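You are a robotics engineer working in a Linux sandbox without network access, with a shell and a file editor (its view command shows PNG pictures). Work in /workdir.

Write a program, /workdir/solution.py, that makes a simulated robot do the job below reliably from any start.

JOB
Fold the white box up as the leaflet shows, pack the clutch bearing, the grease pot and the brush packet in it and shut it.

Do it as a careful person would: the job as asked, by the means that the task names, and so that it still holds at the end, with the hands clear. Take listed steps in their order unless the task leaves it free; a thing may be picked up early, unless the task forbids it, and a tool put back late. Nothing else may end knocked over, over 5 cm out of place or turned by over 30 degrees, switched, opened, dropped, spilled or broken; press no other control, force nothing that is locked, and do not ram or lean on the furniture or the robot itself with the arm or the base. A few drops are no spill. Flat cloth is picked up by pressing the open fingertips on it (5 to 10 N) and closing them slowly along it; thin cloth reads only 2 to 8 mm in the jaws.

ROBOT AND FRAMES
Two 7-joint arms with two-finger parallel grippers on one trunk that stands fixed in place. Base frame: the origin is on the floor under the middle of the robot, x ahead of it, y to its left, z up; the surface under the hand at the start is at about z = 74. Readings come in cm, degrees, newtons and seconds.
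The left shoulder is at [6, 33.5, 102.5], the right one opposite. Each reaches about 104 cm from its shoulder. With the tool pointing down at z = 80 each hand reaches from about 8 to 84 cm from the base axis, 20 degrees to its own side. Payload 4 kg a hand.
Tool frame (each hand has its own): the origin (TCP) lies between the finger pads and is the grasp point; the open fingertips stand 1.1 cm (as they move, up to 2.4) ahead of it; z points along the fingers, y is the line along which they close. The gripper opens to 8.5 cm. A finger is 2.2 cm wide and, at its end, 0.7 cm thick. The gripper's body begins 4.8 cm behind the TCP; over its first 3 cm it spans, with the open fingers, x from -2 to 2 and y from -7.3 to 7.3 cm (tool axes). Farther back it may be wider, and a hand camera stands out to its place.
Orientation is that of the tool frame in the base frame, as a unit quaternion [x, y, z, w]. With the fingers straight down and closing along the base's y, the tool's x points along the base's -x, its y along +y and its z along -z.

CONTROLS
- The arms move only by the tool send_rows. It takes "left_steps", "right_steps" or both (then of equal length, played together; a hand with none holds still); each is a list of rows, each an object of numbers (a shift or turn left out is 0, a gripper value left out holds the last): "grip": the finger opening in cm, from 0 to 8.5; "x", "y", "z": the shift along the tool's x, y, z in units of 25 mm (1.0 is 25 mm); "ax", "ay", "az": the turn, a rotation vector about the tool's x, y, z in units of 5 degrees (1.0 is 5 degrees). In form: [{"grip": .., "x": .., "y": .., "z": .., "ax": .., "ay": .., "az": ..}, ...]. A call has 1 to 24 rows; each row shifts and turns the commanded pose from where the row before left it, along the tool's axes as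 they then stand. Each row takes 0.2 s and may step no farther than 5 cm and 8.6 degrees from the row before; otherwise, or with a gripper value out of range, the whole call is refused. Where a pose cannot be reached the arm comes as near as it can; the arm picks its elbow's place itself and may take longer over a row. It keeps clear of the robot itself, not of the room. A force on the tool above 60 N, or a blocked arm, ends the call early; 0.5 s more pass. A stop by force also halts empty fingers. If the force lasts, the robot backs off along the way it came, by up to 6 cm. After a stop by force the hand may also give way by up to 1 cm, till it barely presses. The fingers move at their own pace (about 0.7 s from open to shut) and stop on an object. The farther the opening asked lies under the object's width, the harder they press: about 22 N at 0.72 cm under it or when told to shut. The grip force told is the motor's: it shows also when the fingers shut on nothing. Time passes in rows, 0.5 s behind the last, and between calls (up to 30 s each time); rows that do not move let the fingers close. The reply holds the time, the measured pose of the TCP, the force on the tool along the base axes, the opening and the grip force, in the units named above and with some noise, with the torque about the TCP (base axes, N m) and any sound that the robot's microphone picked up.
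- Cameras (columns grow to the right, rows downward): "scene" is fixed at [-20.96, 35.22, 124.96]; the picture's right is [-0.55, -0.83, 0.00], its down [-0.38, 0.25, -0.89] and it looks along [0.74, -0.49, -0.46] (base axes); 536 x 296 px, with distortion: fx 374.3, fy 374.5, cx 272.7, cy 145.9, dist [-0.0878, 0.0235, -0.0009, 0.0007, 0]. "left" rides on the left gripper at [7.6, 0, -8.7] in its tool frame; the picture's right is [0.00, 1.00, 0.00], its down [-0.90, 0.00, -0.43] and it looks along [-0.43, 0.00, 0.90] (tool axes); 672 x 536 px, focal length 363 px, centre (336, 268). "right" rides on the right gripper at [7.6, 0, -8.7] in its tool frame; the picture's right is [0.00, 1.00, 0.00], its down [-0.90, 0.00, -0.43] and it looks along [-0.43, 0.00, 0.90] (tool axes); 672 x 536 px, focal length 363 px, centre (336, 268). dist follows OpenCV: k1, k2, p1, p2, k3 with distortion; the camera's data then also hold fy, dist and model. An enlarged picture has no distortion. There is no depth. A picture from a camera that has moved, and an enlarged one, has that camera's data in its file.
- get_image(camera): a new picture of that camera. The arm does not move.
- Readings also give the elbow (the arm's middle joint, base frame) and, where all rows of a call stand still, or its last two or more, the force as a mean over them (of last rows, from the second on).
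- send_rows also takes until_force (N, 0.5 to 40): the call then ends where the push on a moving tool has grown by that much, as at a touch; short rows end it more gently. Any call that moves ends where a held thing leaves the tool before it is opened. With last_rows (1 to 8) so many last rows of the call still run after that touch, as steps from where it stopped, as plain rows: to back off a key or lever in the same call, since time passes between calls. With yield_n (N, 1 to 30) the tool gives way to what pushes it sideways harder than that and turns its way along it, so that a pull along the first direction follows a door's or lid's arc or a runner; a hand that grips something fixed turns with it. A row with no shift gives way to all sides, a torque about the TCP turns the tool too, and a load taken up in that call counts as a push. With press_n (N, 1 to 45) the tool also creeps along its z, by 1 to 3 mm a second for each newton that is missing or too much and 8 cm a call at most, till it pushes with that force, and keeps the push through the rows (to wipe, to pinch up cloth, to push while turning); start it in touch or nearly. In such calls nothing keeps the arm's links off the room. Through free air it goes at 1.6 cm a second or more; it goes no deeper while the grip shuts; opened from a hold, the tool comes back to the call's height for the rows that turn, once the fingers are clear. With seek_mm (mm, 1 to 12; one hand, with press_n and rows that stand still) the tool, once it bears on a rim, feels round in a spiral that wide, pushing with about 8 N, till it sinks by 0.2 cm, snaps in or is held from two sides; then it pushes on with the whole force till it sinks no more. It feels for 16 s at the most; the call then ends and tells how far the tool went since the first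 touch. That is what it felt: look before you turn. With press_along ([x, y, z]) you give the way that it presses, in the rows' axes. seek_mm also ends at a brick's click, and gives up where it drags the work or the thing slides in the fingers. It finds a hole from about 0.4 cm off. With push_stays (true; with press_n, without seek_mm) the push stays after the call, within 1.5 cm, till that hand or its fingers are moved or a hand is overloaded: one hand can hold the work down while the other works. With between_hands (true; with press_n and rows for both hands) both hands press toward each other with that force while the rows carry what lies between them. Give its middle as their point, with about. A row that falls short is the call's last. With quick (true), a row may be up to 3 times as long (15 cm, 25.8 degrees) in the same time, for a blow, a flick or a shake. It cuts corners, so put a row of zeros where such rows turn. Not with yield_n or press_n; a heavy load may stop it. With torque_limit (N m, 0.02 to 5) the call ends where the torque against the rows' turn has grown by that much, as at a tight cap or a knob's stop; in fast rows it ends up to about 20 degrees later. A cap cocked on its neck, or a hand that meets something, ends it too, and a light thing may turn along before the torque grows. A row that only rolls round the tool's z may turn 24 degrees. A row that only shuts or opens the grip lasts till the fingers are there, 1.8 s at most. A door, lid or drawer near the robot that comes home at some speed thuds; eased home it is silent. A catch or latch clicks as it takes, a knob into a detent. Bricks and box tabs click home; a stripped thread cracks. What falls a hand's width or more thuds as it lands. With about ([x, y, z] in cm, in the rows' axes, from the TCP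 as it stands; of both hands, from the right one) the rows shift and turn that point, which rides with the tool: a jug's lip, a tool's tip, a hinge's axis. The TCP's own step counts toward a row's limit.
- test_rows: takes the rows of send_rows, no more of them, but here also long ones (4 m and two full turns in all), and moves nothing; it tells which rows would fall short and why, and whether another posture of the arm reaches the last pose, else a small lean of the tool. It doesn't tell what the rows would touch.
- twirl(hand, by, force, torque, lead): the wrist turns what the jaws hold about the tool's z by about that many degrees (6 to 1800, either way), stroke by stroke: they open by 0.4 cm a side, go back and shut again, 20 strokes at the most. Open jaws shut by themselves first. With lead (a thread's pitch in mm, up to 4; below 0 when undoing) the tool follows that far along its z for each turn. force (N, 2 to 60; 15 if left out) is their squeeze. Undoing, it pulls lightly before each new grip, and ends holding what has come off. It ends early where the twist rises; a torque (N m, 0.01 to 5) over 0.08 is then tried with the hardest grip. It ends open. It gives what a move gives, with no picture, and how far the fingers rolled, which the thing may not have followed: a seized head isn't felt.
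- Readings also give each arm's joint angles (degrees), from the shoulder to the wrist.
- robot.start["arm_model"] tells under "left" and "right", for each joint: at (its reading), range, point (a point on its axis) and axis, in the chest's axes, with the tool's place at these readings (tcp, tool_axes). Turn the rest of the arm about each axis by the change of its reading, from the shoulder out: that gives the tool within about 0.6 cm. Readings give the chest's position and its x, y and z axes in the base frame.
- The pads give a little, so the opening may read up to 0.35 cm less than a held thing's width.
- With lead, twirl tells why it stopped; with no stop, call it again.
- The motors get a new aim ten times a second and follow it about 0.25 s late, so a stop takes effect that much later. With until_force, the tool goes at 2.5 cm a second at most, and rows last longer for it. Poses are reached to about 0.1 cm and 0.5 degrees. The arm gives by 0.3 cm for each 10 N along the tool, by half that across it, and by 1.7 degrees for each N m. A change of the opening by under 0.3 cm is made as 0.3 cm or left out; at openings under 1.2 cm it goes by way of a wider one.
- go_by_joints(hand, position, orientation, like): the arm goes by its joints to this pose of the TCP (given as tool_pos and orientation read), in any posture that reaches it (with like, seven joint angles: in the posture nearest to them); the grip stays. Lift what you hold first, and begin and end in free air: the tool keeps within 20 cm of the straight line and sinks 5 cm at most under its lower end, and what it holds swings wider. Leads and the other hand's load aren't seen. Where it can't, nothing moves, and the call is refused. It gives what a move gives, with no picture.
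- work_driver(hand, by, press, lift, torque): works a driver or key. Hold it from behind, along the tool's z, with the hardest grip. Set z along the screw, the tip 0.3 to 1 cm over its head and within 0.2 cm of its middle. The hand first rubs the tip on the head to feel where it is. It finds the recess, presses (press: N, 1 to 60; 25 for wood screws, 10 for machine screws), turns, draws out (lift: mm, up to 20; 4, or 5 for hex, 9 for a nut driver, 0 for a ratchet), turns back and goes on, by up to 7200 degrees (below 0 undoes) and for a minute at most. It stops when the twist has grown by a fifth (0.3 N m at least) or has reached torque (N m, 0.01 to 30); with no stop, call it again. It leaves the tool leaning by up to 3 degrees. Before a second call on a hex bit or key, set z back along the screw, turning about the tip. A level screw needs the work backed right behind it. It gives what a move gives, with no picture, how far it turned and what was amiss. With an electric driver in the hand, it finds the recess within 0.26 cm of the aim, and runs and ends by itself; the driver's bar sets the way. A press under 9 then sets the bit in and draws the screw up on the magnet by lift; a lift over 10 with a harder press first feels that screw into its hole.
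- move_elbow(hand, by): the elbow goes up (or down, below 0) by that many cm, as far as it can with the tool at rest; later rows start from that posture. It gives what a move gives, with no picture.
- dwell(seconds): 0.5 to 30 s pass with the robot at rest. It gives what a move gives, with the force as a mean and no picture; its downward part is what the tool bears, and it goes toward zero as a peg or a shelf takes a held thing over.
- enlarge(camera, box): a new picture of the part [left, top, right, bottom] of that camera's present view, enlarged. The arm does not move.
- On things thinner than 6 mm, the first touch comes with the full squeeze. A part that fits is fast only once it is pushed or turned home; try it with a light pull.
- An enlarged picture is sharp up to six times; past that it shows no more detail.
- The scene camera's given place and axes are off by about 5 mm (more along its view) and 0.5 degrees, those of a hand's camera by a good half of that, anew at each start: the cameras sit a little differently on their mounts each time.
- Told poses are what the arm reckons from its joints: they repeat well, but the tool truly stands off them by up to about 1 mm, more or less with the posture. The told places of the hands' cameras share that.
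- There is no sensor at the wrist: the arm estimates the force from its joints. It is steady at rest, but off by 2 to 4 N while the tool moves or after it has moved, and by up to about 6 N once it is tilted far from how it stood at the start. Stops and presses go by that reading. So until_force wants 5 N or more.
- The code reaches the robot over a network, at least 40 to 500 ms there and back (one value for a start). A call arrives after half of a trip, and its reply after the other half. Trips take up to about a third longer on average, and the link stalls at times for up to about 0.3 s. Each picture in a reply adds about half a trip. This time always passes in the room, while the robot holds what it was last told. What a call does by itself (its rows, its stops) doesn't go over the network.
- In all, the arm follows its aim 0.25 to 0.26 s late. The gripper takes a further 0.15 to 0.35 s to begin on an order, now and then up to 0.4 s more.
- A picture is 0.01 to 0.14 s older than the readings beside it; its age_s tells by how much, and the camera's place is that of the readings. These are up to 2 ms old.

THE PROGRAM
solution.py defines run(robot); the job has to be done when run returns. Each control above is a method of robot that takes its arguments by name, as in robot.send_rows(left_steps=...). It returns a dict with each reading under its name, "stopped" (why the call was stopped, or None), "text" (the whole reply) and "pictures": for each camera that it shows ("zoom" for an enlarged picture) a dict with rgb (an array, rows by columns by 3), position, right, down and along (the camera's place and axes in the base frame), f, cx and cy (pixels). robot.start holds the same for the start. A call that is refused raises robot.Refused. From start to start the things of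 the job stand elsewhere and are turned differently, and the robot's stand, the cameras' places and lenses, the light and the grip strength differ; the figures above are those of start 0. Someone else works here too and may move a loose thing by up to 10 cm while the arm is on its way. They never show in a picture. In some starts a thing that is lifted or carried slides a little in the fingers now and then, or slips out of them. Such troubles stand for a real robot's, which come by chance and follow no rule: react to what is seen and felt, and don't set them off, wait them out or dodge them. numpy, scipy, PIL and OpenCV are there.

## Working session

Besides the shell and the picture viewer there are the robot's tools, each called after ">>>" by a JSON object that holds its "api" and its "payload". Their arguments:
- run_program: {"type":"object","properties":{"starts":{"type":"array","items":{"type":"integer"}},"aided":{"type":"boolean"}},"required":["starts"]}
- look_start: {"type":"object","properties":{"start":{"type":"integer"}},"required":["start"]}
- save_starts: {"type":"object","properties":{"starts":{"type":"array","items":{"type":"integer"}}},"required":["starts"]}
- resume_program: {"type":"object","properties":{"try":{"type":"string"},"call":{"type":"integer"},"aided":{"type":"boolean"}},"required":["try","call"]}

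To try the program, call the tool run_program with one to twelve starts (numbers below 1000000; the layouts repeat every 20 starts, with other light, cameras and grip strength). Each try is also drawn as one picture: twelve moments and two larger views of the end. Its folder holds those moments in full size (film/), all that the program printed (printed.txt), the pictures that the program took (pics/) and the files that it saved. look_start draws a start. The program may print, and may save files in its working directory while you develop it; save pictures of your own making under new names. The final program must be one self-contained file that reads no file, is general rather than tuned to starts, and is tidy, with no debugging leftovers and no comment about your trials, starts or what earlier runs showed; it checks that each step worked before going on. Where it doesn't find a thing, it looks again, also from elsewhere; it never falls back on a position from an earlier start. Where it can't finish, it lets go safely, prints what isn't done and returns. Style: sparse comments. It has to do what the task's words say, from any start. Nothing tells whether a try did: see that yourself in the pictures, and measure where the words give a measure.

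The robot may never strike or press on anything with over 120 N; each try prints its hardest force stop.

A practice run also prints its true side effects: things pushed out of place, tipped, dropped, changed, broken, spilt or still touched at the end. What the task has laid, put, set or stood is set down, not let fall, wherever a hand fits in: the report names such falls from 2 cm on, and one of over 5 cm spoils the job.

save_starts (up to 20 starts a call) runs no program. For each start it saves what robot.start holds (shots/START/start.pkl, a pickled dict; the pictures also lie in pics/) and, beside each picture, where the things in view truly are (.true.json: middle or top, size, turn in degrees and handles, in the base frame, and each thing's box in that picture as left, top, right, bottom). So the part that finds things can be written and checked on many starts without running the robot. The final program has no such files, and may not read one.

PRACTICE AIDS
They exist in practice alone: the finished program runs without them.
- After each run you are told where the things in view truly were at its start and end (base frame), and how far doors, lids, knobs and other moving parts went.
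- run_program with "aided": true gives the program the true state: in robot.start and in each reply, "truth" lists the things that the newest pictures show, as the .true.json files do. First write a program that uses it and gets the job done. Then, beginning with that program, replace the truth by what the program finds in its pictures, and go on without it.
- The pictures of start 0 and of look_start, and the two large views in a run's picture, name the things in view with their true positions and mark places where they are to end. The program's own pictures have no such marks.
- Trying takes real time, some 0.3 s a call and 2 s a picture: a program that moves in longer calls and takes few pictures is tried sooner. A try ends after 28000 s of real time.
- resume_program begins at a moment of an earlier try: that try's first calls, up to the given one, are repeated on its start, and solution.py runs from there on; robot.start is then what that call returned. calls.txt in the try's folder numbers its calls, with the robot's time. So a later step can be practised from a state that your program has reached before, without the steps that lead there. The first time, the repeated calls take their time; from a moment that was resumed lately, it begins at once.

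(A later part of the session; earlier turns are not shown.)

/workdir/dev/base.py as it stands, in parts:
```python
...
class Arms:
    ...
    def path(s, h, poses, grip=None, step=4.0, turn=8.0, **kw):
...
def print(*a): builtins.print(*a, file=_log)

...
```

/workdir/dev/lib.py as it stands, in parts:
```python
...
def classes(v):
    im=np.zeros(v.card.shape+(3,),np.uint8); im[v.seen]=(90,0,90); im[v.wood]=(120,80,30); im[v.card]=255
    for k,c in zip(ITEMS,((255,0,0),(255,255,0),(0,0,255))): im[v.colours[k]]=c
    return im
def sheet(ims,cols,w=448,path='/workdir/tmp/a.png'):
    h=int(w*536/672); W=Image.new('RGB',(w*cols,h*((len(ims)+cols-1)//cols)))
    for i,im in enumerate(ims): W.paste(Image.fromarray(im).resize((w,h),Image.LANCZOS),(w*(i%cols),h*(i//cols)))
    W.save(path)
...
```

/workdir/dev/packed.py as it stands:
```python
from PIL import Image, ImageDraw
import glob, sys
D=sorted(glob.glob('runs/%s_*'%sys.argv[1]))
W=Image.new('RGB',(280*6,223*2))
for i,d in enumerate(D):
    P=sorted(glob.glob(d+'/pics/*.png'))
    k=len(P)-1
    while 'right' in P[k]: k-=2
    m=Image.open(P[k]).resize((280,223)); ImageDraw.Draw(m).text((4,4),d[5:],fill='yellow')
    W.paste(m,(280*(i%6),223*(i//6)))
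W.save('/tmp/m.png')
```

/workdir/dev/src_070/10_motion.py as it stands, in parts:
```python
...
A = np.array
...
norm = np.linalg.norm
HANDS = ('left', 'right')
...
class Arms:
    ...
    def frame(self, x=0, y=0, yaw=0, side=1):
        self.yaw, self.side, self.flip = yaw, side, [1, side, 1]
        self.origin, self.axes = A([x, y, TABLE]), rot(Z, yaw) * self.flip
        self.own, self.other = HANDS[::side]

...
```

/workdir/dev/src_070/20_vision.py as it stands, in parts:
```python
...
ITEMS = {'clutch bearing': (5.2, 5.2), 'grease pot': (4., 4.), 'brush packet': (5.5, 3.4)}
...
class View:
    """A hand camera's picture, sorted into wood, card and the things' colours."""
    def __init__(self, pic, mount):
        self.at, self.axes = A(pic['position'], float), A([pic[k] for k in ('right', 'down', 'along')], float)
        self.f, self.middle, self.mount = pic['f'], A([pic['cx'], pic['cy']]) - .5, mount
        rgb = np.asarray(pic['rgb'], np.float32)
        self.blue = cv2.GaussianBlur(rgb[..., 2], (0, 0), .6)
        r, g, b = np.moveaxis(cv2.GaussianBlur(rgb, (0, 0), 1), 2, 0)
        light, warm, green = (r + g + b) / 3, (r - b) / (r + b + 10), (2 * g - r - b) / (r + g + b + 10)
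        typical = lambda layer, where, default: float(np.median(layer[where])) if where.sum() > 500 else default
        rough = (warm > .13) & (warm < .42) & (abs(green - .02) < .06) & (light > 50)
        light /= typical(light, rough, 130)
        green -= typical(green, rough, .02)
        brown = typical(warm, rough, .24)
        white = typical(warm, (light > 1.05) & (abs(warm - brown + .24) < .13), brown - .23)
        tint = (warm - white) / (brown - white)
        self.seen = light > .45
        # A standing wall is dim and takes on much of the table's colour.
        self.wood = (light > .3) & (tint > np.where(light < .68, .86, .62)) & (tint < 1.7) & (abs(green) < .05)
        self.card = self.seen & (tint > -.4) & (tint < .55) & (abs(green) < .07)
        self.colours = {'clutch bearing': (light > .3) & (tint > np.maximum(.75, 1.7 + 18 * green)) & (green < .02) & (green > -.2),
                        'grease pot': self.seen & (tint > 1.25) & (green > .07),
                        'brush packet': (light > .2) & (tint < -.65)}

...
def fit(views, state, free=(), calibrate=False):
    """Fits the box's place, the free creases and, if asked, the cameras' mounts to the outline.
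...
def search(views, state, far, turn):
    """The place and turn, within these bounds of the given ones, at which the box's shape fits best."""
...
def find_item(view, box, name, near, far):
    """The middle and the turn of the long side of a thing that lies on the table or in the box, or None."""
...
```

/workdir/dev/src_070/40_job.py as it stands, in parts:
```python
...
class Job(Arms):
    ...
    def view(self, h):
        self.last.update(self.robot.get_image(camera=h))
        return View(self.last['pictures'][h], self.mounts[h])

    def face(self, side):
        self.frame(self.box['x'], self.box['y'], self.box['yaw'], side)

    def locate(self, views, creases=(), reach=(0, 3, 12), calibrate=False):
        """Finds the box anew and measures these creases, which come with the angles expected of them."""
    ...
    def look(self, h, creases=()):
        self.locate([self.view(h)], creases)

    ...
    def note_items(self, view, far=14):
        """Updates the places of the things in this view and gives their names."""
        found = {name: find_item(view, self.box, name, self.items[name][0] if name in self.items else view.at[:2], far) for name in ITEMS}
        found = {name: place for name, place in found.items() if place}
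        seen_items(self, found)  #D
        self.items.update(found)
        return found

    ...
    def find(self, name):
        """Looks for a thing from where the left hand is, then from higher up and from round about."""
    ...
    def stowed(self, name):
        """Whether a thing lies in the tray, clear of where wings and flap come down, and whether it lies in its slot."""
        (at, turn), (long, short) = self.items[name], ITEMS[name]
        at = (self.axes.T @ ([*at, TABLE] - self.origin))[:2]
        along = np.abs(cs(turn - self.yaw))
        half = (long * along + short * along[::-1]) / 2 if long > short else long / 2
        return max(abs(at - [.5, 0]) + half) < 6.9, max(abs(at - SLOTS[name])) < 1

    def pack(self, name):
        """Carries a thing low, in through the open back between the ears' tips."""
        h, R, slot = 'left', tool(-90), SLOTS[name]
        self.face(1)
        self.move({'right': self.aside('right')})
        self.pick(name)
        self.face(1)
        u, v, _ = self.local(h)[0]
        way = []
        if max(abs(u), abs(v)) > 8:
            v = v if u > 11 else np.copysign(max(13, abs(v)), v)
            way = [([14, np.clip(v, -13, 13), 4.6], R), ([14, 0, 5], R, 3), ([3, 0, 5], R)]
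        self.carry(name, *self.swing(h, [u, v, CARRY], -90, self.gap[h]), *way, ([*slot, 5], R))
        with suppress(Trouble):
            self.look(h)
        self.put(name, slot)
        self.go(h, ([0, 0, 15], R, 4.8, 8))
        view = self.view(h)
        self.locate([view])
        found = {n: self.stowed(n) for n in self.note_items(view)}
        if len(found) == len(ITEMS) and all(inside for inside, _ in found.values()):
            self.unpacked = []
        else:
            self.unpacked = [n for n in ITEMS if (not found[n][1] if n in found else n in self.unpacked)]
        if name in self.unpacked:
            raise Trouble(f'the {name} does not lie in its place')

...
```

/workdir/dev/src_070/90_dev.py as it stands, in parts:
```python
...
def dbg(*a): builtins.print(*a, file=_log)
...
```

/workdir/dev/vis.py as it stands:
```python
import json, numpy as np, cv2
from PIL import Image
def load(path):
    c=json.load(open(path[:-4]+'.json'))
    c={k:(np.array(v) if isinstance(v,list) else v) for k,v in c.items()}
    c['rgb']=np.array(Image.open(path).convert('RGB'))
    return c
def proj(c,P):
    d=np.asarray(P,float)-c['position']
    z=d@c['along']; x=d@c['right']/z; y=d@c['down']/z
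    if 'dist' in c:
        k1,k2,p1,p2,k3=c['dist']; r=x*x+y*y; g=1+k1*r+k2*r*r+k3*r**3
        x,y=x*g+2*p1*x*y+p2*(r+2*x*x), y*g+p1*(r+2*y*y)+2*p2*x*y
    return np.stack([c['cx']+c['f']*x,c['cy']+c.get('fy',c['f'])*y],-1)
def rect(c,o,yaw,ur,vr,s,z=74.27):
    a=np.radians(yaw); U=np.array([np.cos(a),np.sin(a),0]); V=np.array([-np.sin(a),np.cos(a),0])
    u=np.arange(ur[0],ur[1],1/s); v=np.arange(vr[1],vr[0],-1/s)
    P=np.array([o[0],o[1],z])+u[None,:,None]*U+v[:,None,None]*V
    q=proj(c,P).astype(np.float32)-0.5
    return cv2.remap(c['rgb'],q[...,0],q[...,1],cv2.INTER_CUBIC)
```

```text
truly, at the end (base frame, cm): white box right lid wing middle [39.7, -5.7, 76.6], turned to 87.3 degrees (shut 90.0, open 0.0); white box left lid wing middle [39.7, 8.9, 76.6], turned to 87.3 degrees (shut 90.0, open 0.0); white box right side middle [39.5, -6.1, 76.3], turned to 89.4 degrees (shut 90.0, open 0.0); white box left side middle [39.5, 9.3, 76.3], turned to 89.4 degrees (shut 90.0, open 0.0); white box lid middle [40.0, 1.6, 78.2], turned to 90.3 degrees (shut 90.0, open 0.0); white box wall top middle [31.7, 1.6, 78.4], turned to 81.1 degrees (shut 90.0, open 0.0); white box back wall middle [47.6, 1.6, 76.3], turned to 90.6 degrees (shut 90.0, open 0.0); white box lid flap middle [32.6, 1.6, 76.5], turned to 99.4 degrees (shut 90.0, open 0.0); white box inner wall middle [32.0, 1.6, 76.4], turned to 97.8 degrees (shut 90.0, open 0.0); white box front wall middle [31.3, 1.6, 76.3], turned to 89.4 degrees (shut 90.0, open 0.0); red t-shirt middle [59.1, 42.9, 79.3], its own corners (two of the hem, then the upper outer ends) [[68.5, 40.2, 74.2], [63.7, 42.1, 74.1], [68.9, 51.1, 75.3], [66.9, 47.7, 74.4]], the middle of its top edge [56.6, 42.7, 83.3], 11% lying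 open; box leaflet middle [63.6, -46.8, 87.3], turned -85.0 degrees
truly, parts that move: white box left lid wing turns from 90 (shut) to 0 (open) degrees: 0 at the start, 0 to 101.3 on the way, 87.3 at the end; white box left back ear turns from 90 (shut) to 0 (open) degrees: 0 at the start, -64.3 to 148.5 on the way, 90 at the end; white box lid turns from 90 (shut) to 0 (open) degrees: 0 at the start, -15.7 to 90.3 on the way, 90.3 at the end; white box right side turns from 90 (shut) to 0 (open) degrees: 0 at the start, 0 to 152 on the way, 89.4 at the end; white box right front ear turns from 90 (shut) to 0 (open) degrees: -0 at the start, -50.4 to 146.1 on the way, 89.5 at the end; white box lid flap turns from 90 (shut) to 0 (open) degrees: 0 at the start, 0 to 168.3 on the way, 99.4 at the end; white box front wall turns from 90 (shut) to 0 (open) degrees: -0 at the start, -0 to 90.6 on the way, 89.4 at the end; white box wall top turns from 90 (shut) to 0 (open) degrees: 0 at the start, 0 to 98.2 on the way, 81.1 at the end
The box is folded, packed and shut.

start 141149: the program ran to its end; ended at 601 s after 293 calls; force stops 0; side effects: none; picture: runs/071_start141149/film.png
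truly, at the start (base frame, cm): white box middle [44.1, -13.1, 74.1], turned -102.0 degrees; clutch bearing middle [37.6, 9.2, 74.9], turned -110.0 degrees; white box inside top [44.3, -13.1, 74.3], turned -102.0 degrees; grease pot middle [45.7, 2.5, 74.9], turned 78.0 degrees; brush packet middle [54.4, 2.5, 74.9], turned -6.0 degrees; white box right back ear middle [52.1, -24.7, 74.1], turned to 0.0 degrees (shut 90.0, open 0.0); white box right side middle [42.1, -22.7, 74.1], turned to 0.0 degrees (shut 90.0, open 0.0); red t-shirt middle [64.1, 37.9, 79.3], its own corners (two of the hem, then the upper outer ends) [[73.6, 35.2, 74.2], [68.7, 37.0, 74.1], [73.9, 46.1, 75.3], [71.9, 42.7, 74.4]], the middle of its top edge [61.6, 37.7, 83.3], 11% lying open; white box right lid wing middle [62.2, -25.9, 74.1], turned to 0.0 degrees (shut 90.0, open 0.0); white box back wall middle [54.2, -15.2, 74.1], turned to -0.0 degrees (shut 90.0, open 0.0); box leaflet middle [67.2, -52.2, 87.3], turned -82.0 degrees; white box right front ear middle [31.9, -20.5, 74.1], turned to -0.0 degrees (shut 90.0, open 0.0); white box lid middle [63.7, -17.2, 74.1], turned to 0.0 degrees (shut 90.0, open 0.0); white box left side middle [46.1, -3.5, 74.1], turned to 0.0 degrees (shut 90.0, open 0.0); white box front wall middle [34.0, -11.0, 74.1], turned to -0.0 degrees (shut 90.0, open 0.0); white box left front ear middle [35.9, -1.4, 74.1], turned to -0.0 degrees (shut 90.0, open 0.0)
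truly, at the end (base frame, cm): white box inside top [39.6, 1.3, 74.3], turned -91.0 degrees; white box left lid wing middle [39.7, 8.6, 76.6], turned to 87.3 degrees (shut 90.0, open 0.0); white box left side middle [39.5, 9.0, 76.3], turned to 89.6 degrees (shut 90.0, open 0.0); white box right lid wing middle [39.5, -5.9, 76.6], turned to 87.3 degrees (shut 90.0, open 0.0); white box right side middle [39.3, -6.3, 76.3], turned to 89.5 degrees (shut 90.0, open 0.0); white box lid middle [39.8, 1.3, 78.2], turned to 90.5 degrees (shut 90.0, open 0.0); white box wall top middle [31.5, 1.4, 78.4], turned to 81.3 degrees (shut 90.0, open 0.0); white box back wall middle [47.5, 1.2, 76.3], turned to 90.6 degrees (shut 90.0, open 0.0); white box lid flap middle [32.5, 1.4, 76.4], turned to 99.7 degrees (shut 90.0, open 0.0); white box inner wall middle [31.9, 1.4, 76.4], turned to 97.6 degrees (shut 90.0, open 0.0); white box front wall middle [31.2, 1.4, 76.3], turned to 89.4 degrees (shut 90.0, open 0.0); red t-shirt middle [64.1, 37.9, 79.3], its own corners (two of the hem, then the upper outer ends) [[73.6, 35.2, 74.2], [68.7, 37.0, 74.1], [73.9, 46.1, 75.3], [71.9, 42.7, 74.4]], the middle of its top edge [61.6, 37.7, 83.3], 11% lying open
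truly, parts that move: white box right back ear turns from 90 (shut) to 0 (open) degrees: 0 at the start, -56.2 to 147.7 on the way, 90 at the end; white box right side turns from 90 (shut) to 0 (open) degrees: 0 at the start, 0 to 153.6 on the way, 89.5 at the end; white box right lid wing turns from 90 (shut) to 0 (open) degrees: 0 at the start, 0 to 94.4 on the way, 87.3 at the end; white box back wall turns from 90 (shut) to 0 (open) degrees: -0 at the start, -0.1 to 90.6 on the way, 90.6 at the end; white box right front ear turns from 90 (shut) to 0 (open) degrees: -0 at the start, -56.2 to 148.5 on the way, 89.5 at the end; white box lid turns from 90 (shut) to 0 (open) degrees: 0 at the start, -15.3 to 90.5 on the way, 90.5 at the end; white box left side turns from 90 (shut) to 0 (open) degrees: 0 at the start, 0 to 155.6 on the way, 89.6 at the end; white box front wall turns from 90 (shut) to 0 (open) degrees: -0 at the start, -0 to 90.6 on the way, 89.4 at the end
The box is folded, packed and shut.

start 152276: the program ran to its end; ended at 646 s after 320 calls; force stops 0; side effects: none; picture: runs/071_start152276/film.png
truly, at the start (base frame, cm): white box middle [37.0, -25.9, 74.1], turned -78.0 degrees; clutch bearing middle [32.8, 1.6, 74.9], turned -63.0 degrees; white box inside top [37.1, -25.9, 74.3], turned -78.0 degrees; grease pot middle [40.6, 2.7, 74.9], turned 86.0 degrees; brush packet middle [49.7, 2.4, 74.9], turned 14.0 degrees; white box right back ear middle [49.0, -33.3, 74.1], turned to 0.0 degrees (shut 90.0, open 0.0); white box right lid wing middle [58.7, -30.2, 74.1], turned to 0.0 degrees (shut 90.0, open 0.0); white box right side middle [39.0, -35.4, 74.1], turned to 0.0 degrees (shut 90.0, open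 0.0); white box back wall middle [47.0, -23.7, 74.1], turned to -0.0 degrees (shut 90.0, open 0.0); box leaflet middle [60.0, -58.5, 87.3], turned -91.0 degrees; white box lid middle [56.5, -21.7, 74.1], turned to 0.0 degrees (shut 90.0, open 0.0); red t-shirt middle [59.1, 32.9, 79.3], its own corners (two of the hem, then the upper outer ends) [[68.5, 30.2, 74.2], [63.7, 32.1, 74.1], [68.9, 41.1, 75.3], [66.9, 37.7, 74.4]], the middle of its top edge [56.6, 32.7, 83.3], 11% lying open; white box right front ear middle [28.8, -37.6, 74.1], turned to -0.0 degrees (shut 90.0, open 0.0); white box lid flap middle [65.6, -19.7, 74.1], turned to 0.0 degrees (shut 90.0, open 0.0); white box left back ear middle [44.9, -14.2, 74.1], turned to 0.0 degrees (shut 90.0, open 0.0); white box left lid wing middle [55.0, -13.0, 74.1], turned to 0.0 degrees (shut 90.0, open 0.0)
truly, at the end (base frame, cm): white box left lid wing middle [39.7, 7.7, 76.6], turned to 87.2 degrees (shut 90.0, open 0.0); white box left side middle [39.5, 8.1, 76.3], turned to 89.1 degrees (shut 90.0, open 0.0); white box right lid wing middle [40.2, -6.9, 76.6], turned to 87.2 degrees (shut 90.0, open 0.0); white box right side middle [40.0, -7.3, 76.3], turned to 89.1 degrees (shut 90.0, open 0.0); white box lid middle [40.2, 0.4, 78.2], turned to 90.3 degrees (shut 90.0, open 0.0); white box back wall middle [47.9, 0.6, 76.3], turned to 90.6 degrees (shut 90.0, open 0.0); white box wall top middle [31.9, 0.1, 78.4], turned to 80.9 degrees (shut 90.0, open 0.0); white box lid flap middle [32.8, 0.1, 76.5], turned to 97.5 degrees (shut 90.0, open 0.0); white box inner wall middle [32.3, 0.1, 76.4], turned to 98.0 degrees (shut 90.0, open 0.0); white box front wall middle [31.6, 0.1, 76.3], turned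 to 89.4 degrees (shut 90.0, open 0.0); red t-shirt middle [59.1, 32.9, 79.2], its own corners (two of the hem, then the upper outer ends) [[68.5, 30.2, 74.2], [63.7, 32.1, 74.1], [68.9, 41.2, 75.3], [66.9, 37.7, 74.4]], the middle of its top edge [56.6, 32.7, 83.3], 11% lying open
truly, parts that move: white box right back ear turns from 90 (shut) to 0 (open) degrees: 0 at the start, -67.1 to 146.5 on the way, 90 at the end; white box right lid wing turns from 90 (shut) to 0 (open) degrees: 0 at the start, 0 to 101.3 on the way, 87.2 at the end; white box right side turns from 90 (shut) to 0 (open) degrees: 0 at the start, 0 to 157 on the way, 89.1 at the end; white box back wall turns from 90 (shut) to 0 (open) degrees: -0 at the start, -0.2 to 90.6 on the way, 90.6 at the end; white box lid turns from 90 (shut) to 0 (open) degrees: 0 at the start, -19.3 to 90.3 on the way, 90.3 at the end; white box right front ear turns from 90 (shut) to 0 (open) degrees: -0 at the start, -67.2 to 142.6 on the way, 89.5 at the end; white box lid flap turns from 90 (shut) to 0 (open) degrees: 0 at the start, 0 to 169 on the way, 97.5 at the end; white box left back ear turns from 90 (shut) to 0 (open) degrees: 0 at the start, -63.5 to 146.5 on the way, 90 at the end
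Trying to pack the things: the clutch bearing does not lie in its place.
The box is folded, packed and shut.

start 163399: the program ran to its end; ended at 597 s after 294 calls; force stops 0; side effects: none; picture: runs/071_start163399/film.png
truly, at the start (base frame, cm): white box middle [46.3, -14.6, 74.1], turned -76.0 degrees; clutch bearing middle [38.7, 6.9, 74.9], turned -75.0 degrees; white box inside top [46.4, -14.5, 74.3], turned -76.0 degrees; grease pot middle [46.7, 2.5, 74.9], turned 90.0 degrees; brush packet middle [53.7, 5.7, 74.9], turned 4.0 degrees; white box right side middle [48.6, -24.1, 74.1], turned to 0.0 degrees (shut 90.0, open 0.0); white box right back ear middle [58.5, -21.6, 74.1], turned to 0.0 degrees (shut 90.0, open 0.0); white box back wall middle [56.2, -12.1, 74.1], turned to -0.0 degrees (shut 90.0, open 0.0); white box right front ear middle [38.5, -26.6, 74.1], turned to -0.0 degrees (shut 90.0, open 0.0); white box front wall middle [36.3, -17.1, 74.1], turned to -0.0 degrees (shut 90.0, open 0.0); white box left side middle [43.9, -5.1, 74.1], turned to 0.0 degrees (shut 90.0, open 0.0); red t-shirt middle [64.1, 37.9, 79.3], its own corners (two of the hem, then the upper outer ends) [[73.6, 35.2, 74.2], [68.7, 37.0, 74.1], [73.9, 46.1, 75.3], [71.9, 42.7, 74.4]], the middle of its top edge [61.6, 37.7, 83.3], 11% lying open; white box right lid wing middle [68.1, -18.2, 74.1], turned to 0.0 degrees (shut 90.0, open 0.0); white box left back ear middle [53.8, -2.7, 74.1], turned to 0.0 degrees (shut 90.0, open 0.0); white box inner wall middle [31.6, -18.2, 74.1], turned to 0.0 degrees (shut 90.0, open 0.0); white box lid middle [65.7, -9.7, 74.1], turned to 0.0 degrees (shut 90.0, open 0.0)
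truly, at the end (base frame, cm): white box right lid wing middle [40.1, -7.0, 76.7], turned to 87.2 degrees (shut 90.0, open 0.0); white box left lid wing middle [39.9, 7.5, 76.7], turned to 87.2 degrees (shut 90.0, open 0.0); white box right side middle [40.0, -7.5, 76.3], turned to 89.2 degrees (shut 90.0, open 0.0); white box left side middle [39.7, 7.9, 76.3], turned to 89.3 degrees (shut 90.0, open 0.0); white box lid middle [40.3, 0.2, 78.3], turned to 90.0 degrees (shut 90.0, open 0.0); white box wall top middle [32.0, 0.1, 78.4], turned to 81.4 degrees (shut 90.0, open 0.0); white box back wall middle [47.9, 0.4, 76.3], turned to 90.6 degrees (shut 90.0, open 0.0); white box lid flap middle [32.9, 0.1, 76.6], turned to 98.5 degrees (shut 90.0, open 0.0); white box inner wall middle [32.3, 0.1, 76.4], turned to 97.5 degrees (shut 90.0, open 0.0); white box front wall middle [31.6, 0.1, 76.3], turned to 89.4 degrees (shut 90.0, open 0.0); red t-shirt middle [64.1, 37.9, 79.3], its own corners (two of the hem, then the upper outer ends) [[73.6, 35.2, 74.2], [68.7, 37.0, 74.1], [73.9, 46.1, 75.3], [71.9, 42.7, 74.4]], the middle of its top edge [61.6, 37.7, 83.3], 11% lying open
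truly, parts that move: white box right side turns from 90 (shut) to 0 (open) degrees: 0 at the start, 0 to 156.9 on the way, 89.2 at the end; white box right back ear turns from 90 (shut) to 0 (open) degrees: 0 at the start, -66.8 to 147 on the way, 90 at the end; white box back wall turns from 90 (shut) to 0 (open) degrees: -0 at the start, -0.1 to 90.6 on the way, 90.6 at the end; white box right front ear turns from 90 (shut) to 0 (open) degrees: -0 at the start, -66.8 to 146.1 on the way, 89.5 at the end; white box front wall turns from 90 (shut) to 0 (open) degrees: -0 at the start, -0 to 90.5 on the way, 89.4 at the end; white box left side turns from 90 (shut) to 0 (open) degrees: 0 at the start, 0 to 151.8 on the way, 89.3 at the end; white box right lid wing turns from 90 (shut) to 0 (open) degrees: 0 at the start, 0 to 103.9 on the way, 87.2 at the end; white box left back ear turns from 90 (shut) to 0 (open) degrees: 0 at the start, -49.7 to 146.7 on the way, 90 at the end
The box is folded, packed and shut.
```

```bash
cd /workdir && python3 dev/packed.py 071; python3 - <<'EOF'
from PIL import Image, ImageDraw
import glob
W=Image.new('RGB',(240*8,191*3))
for r,s in enumerate((63402,96765,152276)):
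    P=sorted(glob.glob(f'/workdir/runs/071_start{s}/pics/*.png'))[-16:-8]
    for i,p in enumerate(P):
        m=Image.open(p).resize((240,191)); ImageDraw.Draw(m).text((4,4),p.split('/')[-1],fill='yellow')
        W.paste(m,(240*i,191*r))
W.save('/tmp/n.png')
EOF
```

```text
(no output)
```

View /tmp/m.png

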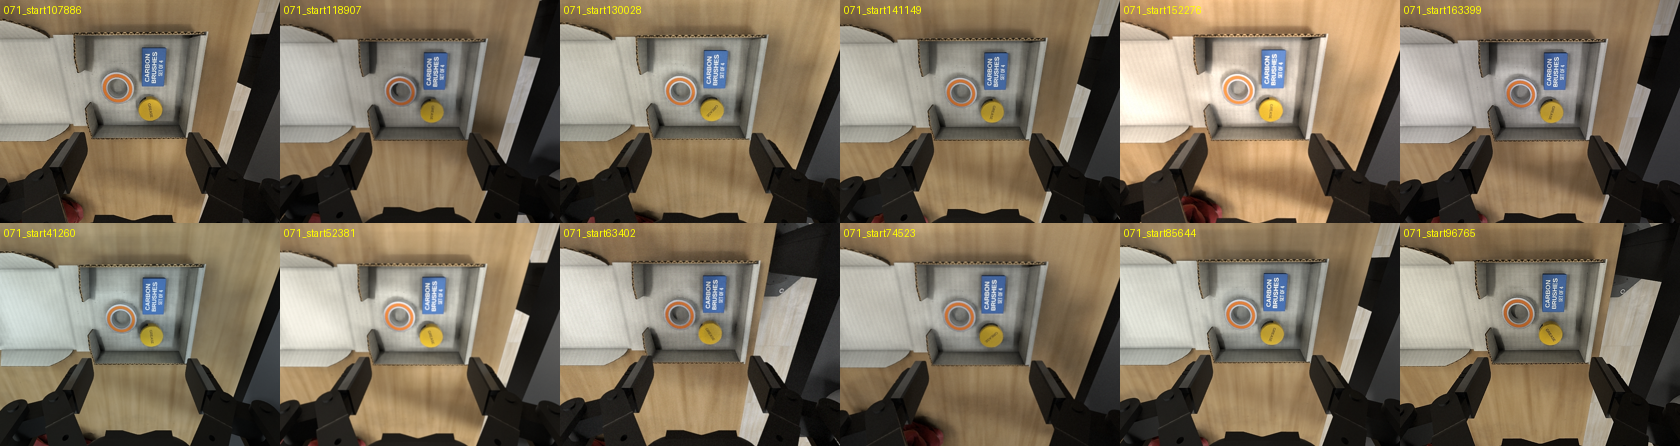

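View /tmp/n.png

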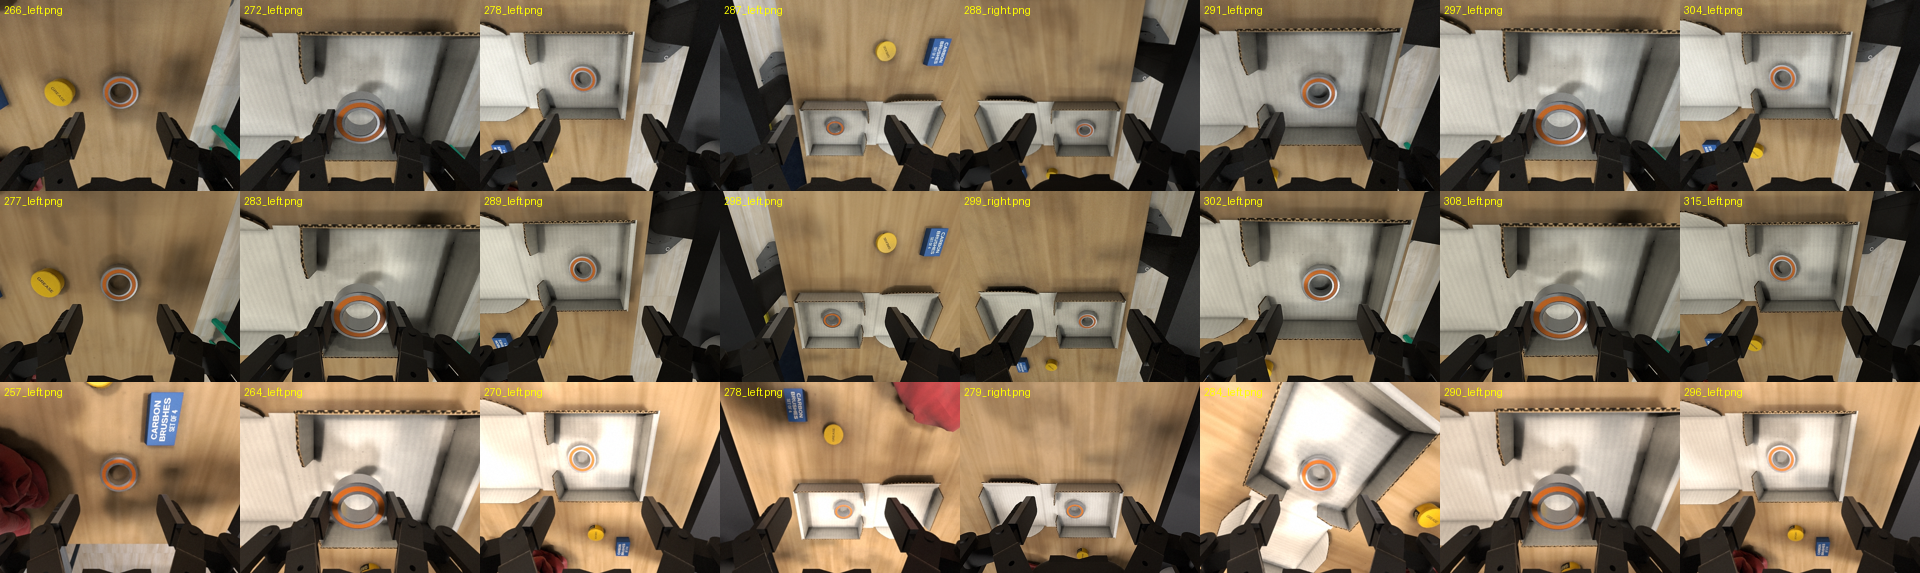

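```bash
cd /workdir && cat dev/lib.py | head -30; cat > dev/t16.py <<'EOF'
import sys, glob, json, pickle, importlib.util
import numpy as np
from PIL import Image
from multiprocessing import Pool
sys.path.insert(0, '/workdir')
import solution as S
np.set_printoptions(precision=2, suppress=True)
def load(p):
    j = json.load(open(p[:-4] + '.json')); j['rgb'] = np.asarray(Image.open(p).convert('RGB')); return j
print(json.load(open(sorted(glob.glob('/workdir/runs/071_start63402/pics/*left.json'))[3])))
EOF
python3 dev/t16.py; nproc
```

```text
import sys,json,glob,time,pickle
sys.path.insert(0,'/workdir/dev')
from vis import load
from PIL import Image, ImageDraw
exec(open('/workdir/src/10_motion.py').read()+open('/workdir/src/20_vision.py').read())
np.set_printoptions(precision=2, suppress=True, linewidth=200)
def overlay(v,rgb,state,span=4):
    im=np.ascontiguousarray(rgb.copy())
    for _,room in v.faces(state).values(): cv2.polylines(im,[np.round(v.pixels(room).clip(-3000,3000)*8).astype(np.int32)],True,(0,160,255),1,cv2.LINE_AA,3)
    for name,flat,px,n,_ in v.edges(state,span):
        for p in px: cv2.circle(im,tuple(np.round(p).astype(int)),1,(255,0,0),-1)
    return im
def classes(v):
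    im=np.zeros(v.card.shape+(3,),np.uint8); im[v.seen]=(90,0,90); im[v.wood]=(120,80,30); im[v.card]=255
    for k,c in zip(ITEMS,((255,0,0),(255,255,0),(0,0,255))): im[v.colours[k]]=c
    return im
def sheet(ims,cols,w=448,path='/workdir/tmp/a.png'):
    h=int(w*536/672); W=Image.new('RGB',(w*cols,h*((len(ims)+cols-1)//cols)))
    for i,im in enumerate(ims): W.paste(Image.fromarray(im).resize((w,h),Image.LANCZOS),(w*(i%cols),h*(i//cols)))
    W.save(path)
def dbg(*a): print(*a)
def runpics(run): return sorted(f for f in glob.glob('/workdir/runs/%s/pics/*.png'%run) if not f.split('/')[-1].startswith('000'))
TN = {'front': 'front wall', 'rim': 'wall top', 'inner': 'inner wall', 'back': 'back wall', 'flap': 'lid flap', 'left wing': 'left lid wing', 'right wing': 'right lid wing'}
def truestate(T, base=None):
    s=dict(base or {}); b=T['white box']; s.update(x=b['centre'][0],y=b['centre'][1],yaw=b['yaw']+90)
    for n in PANELS:
        if TN.get(n,n) in T and 'now' in T[TN.get(n,n)]: s[n]=T[TN.get(n,n)]['now']
    return s
def sees(run):
    """(n, pickle, picture path) for each look of a run"""
{'position': [42.12, 16.26, 92.13], 'right': [-1.0, -0.0003, 0.0018], 'down': [0.0005, 0.9031, 0.4295], 'along': [-0.0017, 0.4295, -0.9031], 'f': 363.1, 'cx': 336.0, 'cy': 268.0, 'age_s': 0.095}
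2
```

```bash
cd /workdir && cat > dev/t16.py <<'EOF'
# builds the cases: per run the mounts, and the left pictures of the packing with the box seen from above
from lib import *
exec(''.join(l for l in open('/workdir/src/30_ways.py').readlines()+open('/workdir/src/40_job.py').readlines() if not l.rstrip().endswith('#D')))
from multiprocessing import Pool
FOLDED={'left side': 90, 'right side': 90, 'left front ear': 90, 'right front ear': 90, 'left back ear': 82, 'right back ear': 82, 'front': 90, 'rim': 82, 'inner': 97, 'left wing': 52, 'right wing': 52, 'flap': 100}
def job(box, mounts):
    j=Job.__new__(Job); j.box=dict(box); j.mounts=mounts; j.side=1; j.items={}; return j
def one(d):
    P=sorted(glob.glob(d+'/pics/*.png')); P=[p for p in P if 'scene' not in p]
    mounts={h:np.zeros(6) for h in HANDS}; hand=lambda p:'left' if 'left' in p else 'right'
    pics=[load(p) for p in P[:4]]
    x,y=np.mean([p['position'][:2] for p in pics[:2]],0)
    j=job(dict(x=x+7.6-6,y=y-6,yaw=0),mounts)
    j.locate([View(q,mounts[hand(p)]) for p,q in zip(P,pics)],reach=[32],calibrate=True)
    meta=[(p,json.load(open(p[:-4]+'.json'))) for p in P if hand(p)=='left']
    out=[]
    for (p,m),(q,n) in zip(meta,meta[1:]):
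        if m['position'][2]<90.5 and abs(n['position'][2]-99)<.6:
            j.box=dict(FOLDED,x=m['position'][0],y=n['position'][1]+7.6,yaw=0)
            j.locate([View(load(q),mounts['left'])],reach=[8])
            out.append((p,q,mounts['left'].copy(),dict(j.box)))
    return out
if __name__=='__main__':
    cases=sum(Pool(2).map(one,sorted(sum([glob.glob('/workdir/runs/%s_*'%r) for r in sys.argv[1:]],[]))),[])
    pickle.dump(cases,open('/workdir/dev/inhand.pkl','wb')); print(len(cases))
EOF
cat > dev/t17.py <<'EOF'
from t16 import *
cases=pickle.load(open('/workdir/dev/inhand.pkl','rb'))
def two(c):
    p,q,mount,box=c; v=View(load(p),mount); row=[]
    for far in (0,3,12):
        b=fit([v],search([v],box,far,2*far) if far else box)[0]; b,share=fit([v],b)
        row+=[b['x']-box['x'],b['y']-box['y'],b['yaw']-box['yaw'],share]
    return row
R=A(Pool(2).map(two,cases))
print('share0',np.percentile(R[:,3],[0,10,50,90]),'err0',abs(R[:,:3]).max(0))
for c,r in zip(cases,R):
    pen=lambda k: r[4*k+3]-.04*min(3,np.hypot(*r[4*k:4*k+2]))
    if any(np.hypot(*r[4*k:4*k+2])>.6 and pen(k)>pen(0)-.08 for k in (0,1,2)): print(c[0][18:],r)
EOF
cd dev && time python3 t16.py 064 070 071 && time python3 t17.py
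```

```text
multiprocessing.pool.RemoteTraceback: 
"""
Traceback (most recent call last):
  File "/workdir/dev/t16.py", line 14, in one
    j.locate([View(q,mounts[hand(p)]) for p,q in zip(P,pics)],reach=[32],calibrate=True)
    ~~~~~~~~^^^^^^^^^^^^^^^^^^^^^^^^^^^^^^^^^^^^^^^^^^^^^^^^^^^^^^^^^^^^^^^^^^^^^^^^^^^^
  File "<string>", line 94, in locate
lib.Trouble: the box is not to be seen
"""

The above exception was the direct cause of the following exception:

Traceback (most recent call last):
  File "/workdir/dev/t16.py", line 24, in <module>
    cases=sum(Pool(2).map(one,sorted(sum([glob.glob('/workdir/runs/%s_*'%r) for r in sys.argv[1:]],[]))),[])
              ~~~~~~~~~~~^^^^^^^^^^^^^^^^^^^^^^^^^^^^^^^^^^^^^^^^^^^^^^^^^^^^^^^^^^^^^^^^^^^^^^^^^^^^^^^
lib.Trouble: the box is not to be seen

real	0m52.601s
user	1m37.349s
sys	0m0.616s
```

```bash
cd /workdir/dev && ls ../runs/071_start63402/pics | grep png | head -8 | tr '\n' ' '; sed -i "s/if 'scene' not in p\]/if 'scene' not in p and '\/000_' not in p]/" t16.py && time python3 t16.py 064 070 071 2>&1 | tail -3 && time python3 t17.py
```

```text
000_left.png 000_right.png 000_scene.png 001_left.png 002_right.png 008_left.png 009_right.png 013_left.png 99
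share0 [0.15 0.43 0.63 0.79] err0 [0.43 0.3  1.11]
start2202/pics/269_left.png [ 0.02  0.1  -0.18  0.56 -1.46  0.11 -0.    0.59 -3.36  0.11  0.03  0.56]
start3212/pics/270_left.png [ 0.14  0.1  -0.1   0.55 -1.77  0.1   0.06  0.57 -3.22  0.1   0.08  0.56]
real	1m7.770s
user	2m11.691s
sys	0m0.684s

real	1m17.342s
user	2m25.868s
sys	0m0.662s
```

```bash
cd /workdir/dev && cat > t18.py <<'EOF'
from t16 import *
cases=pickle.load(open('/workdir/dev/inhand.pkl','rb'))
def two(c):
    p,q,mount,box=c; v=View(load(p),mount); w=View(load(q),mount)
    return round(v.at[1]+7.6-box['y']), fit([v],fit([v],box)[0])[1], find_item(w,box,'clutch bearing',(box['x'],box['y']),14) is not None
R=A(Pool(2).map(two,cases))
for s in (-1,0,1): print(s,np.percentile(R[np.sign(np.round(R[:,0]/3))==s,1],[0,10,50,90]))
print([c[1][18:] for c,r in zip(cases,R) if not r[2]])
p,q,mount,box=[c for c in cases if '152276/pics/270' in c[1]][0]
pic=load(q); w=View(pic,mount); crop=lambda im:np.ascontiguousarray(im[150:280,200:363])
sheet([crop(np.asarray(pic['rgb'])),crop(classes(w))],2,400)
print(np.asarray(pic['rgb'])[212,245:262].tolist(), np.asarray(pic['rgb'])[400,400])
EOF
python3 t18.py
```

```text
-1 [0.32 0.42 0.52 0.71]
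0 [0.15 0.37 0.61 0.76]
1 [0.45 0.61 0.75 0.8 ]
['start152276/pics/270_left.png']
[[214, 201, 190], [245, 234, 227], [255, 244, 239], [255, 237, 227], [255, 218, 191], [247, 187, 133], [248, 176, 97], [255, 179, 88], [255, 176, 81], [253, 174, 81], [253, 176, 90], [247, 177, 112], [254, 199, 162], [255, 234, 220], [255, 247, 243], [248, 240, 235], [206, 198, 194]] [202 161 112]
```

View /workdir/tmp/a.png

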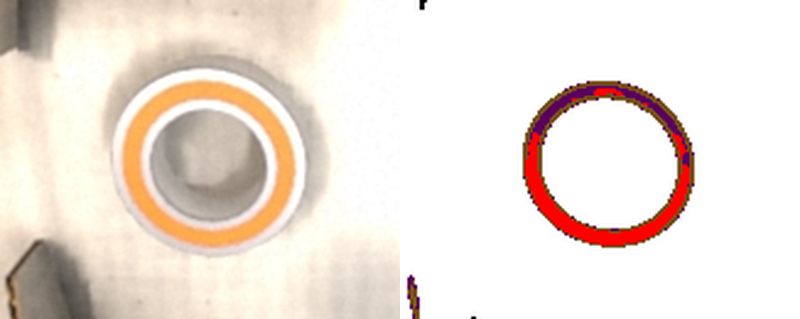

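```bash
cd /workdir && python3 - <<'EOF'
p='src/20_vision.py'; s=open(p).read()
old="        self.colours = {'clutch bearing': (light > .3) & (tint > np.maximum(.75, 1.7 + 18 * green)) & (green < .02) & (green > -.2),\n"
new="""        orange = (light > .3) & (tint > np.maximum(.75, 1.7 + 18 * green)) & (green < .02) & (green > -.2)
        overexposed_orange = (r > 240) & (tint > 1.4) & (abs(green) < .07)
        self.colours = {'clutch bearing': orange | overexposed_orange,
"""
assert old in s; open(p,'w').write(s.replace(old,new))
p='src/40_job.py'; s=open(p).read()
old="""        with suppress(Trouble):
            self.look(h)
"""
new="""        with suppress(Trouble):
            self.locate([self.view(hand) for hand in HANDS])
"""
assert old in s; s=s.replace(old,new)
old="        found = {n: self.stowed(n) for n in self.note_items(view)}\n"
new="""        in_view = self.note_items(view)
        if name not in in_view:
            self.frame()
            self.find(name)
            self.face(1)
        found = {n: self.stowed(n) for n in (name, *in_view)}
"""
assert old in s; open(p,'w').write(s.replace(old,new))
EOF
cd dev && cat > t19.py <<'EOF'
from t16 import *
cases=pickle.load(open('/workdir/dev/inhand.pkl','rb'))
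last={c[1].split('/')[3]:c for c in cases}
def two(c):
    p,q,mount,box=c; pic=load(q); out=[]; ref={}
    for gain in (1,1.2,1.4,1.6):
        w=View({**pic,'rgb':np.clip(np.asarray(pic['rgb'])*float(gain),0,255)},mount)
        for n in ITEMS:
            f=find_item(w,box,n,(box['x'],box['y']),14)
            if gain==1 and f: ref[n]=f[0]
            out.append(norm(f[0]-ref[n]) if f and n in ref else np.nan)
    return out
R=A(Pool(2).map(two,list(last.values())+[c for c in cases if '152276/pics/270' in c[1]]))
print(len(R),'missed',np.isnan(R).sum(0),'worst',np.nanmax(R,0)); print(R[-1])
EOF
python3 t19.py
cat > e8.py <<'EOF'
RETRIES, STOP, RESUME = 7, 99, None
_carry = Job.carry
def carry(self, name, *way, **k):
    _carry(self, name, *way, **k)
    if way[-1][0][2] == 5 and name == 'grease pot':
        self.box = {**self.box, 'x': self.box['x'] + 5, 'y': self.box['y'] - 3}; dbg('prior shifted')
Job.carry = carry
EOF
./build.sh "$(cat e8.py)"
```

```text
33 missed [ 0  1  1  1  1  1  3  1  1 11  1  1] worst [0.   0.   0.   0.06 0.05 0.08 0.08 6.39 0.08 0.08 6.45 0.08]
[ 0. nan nan nan nan nan nan nan nan nan nan nan]
1198 solution.py
```

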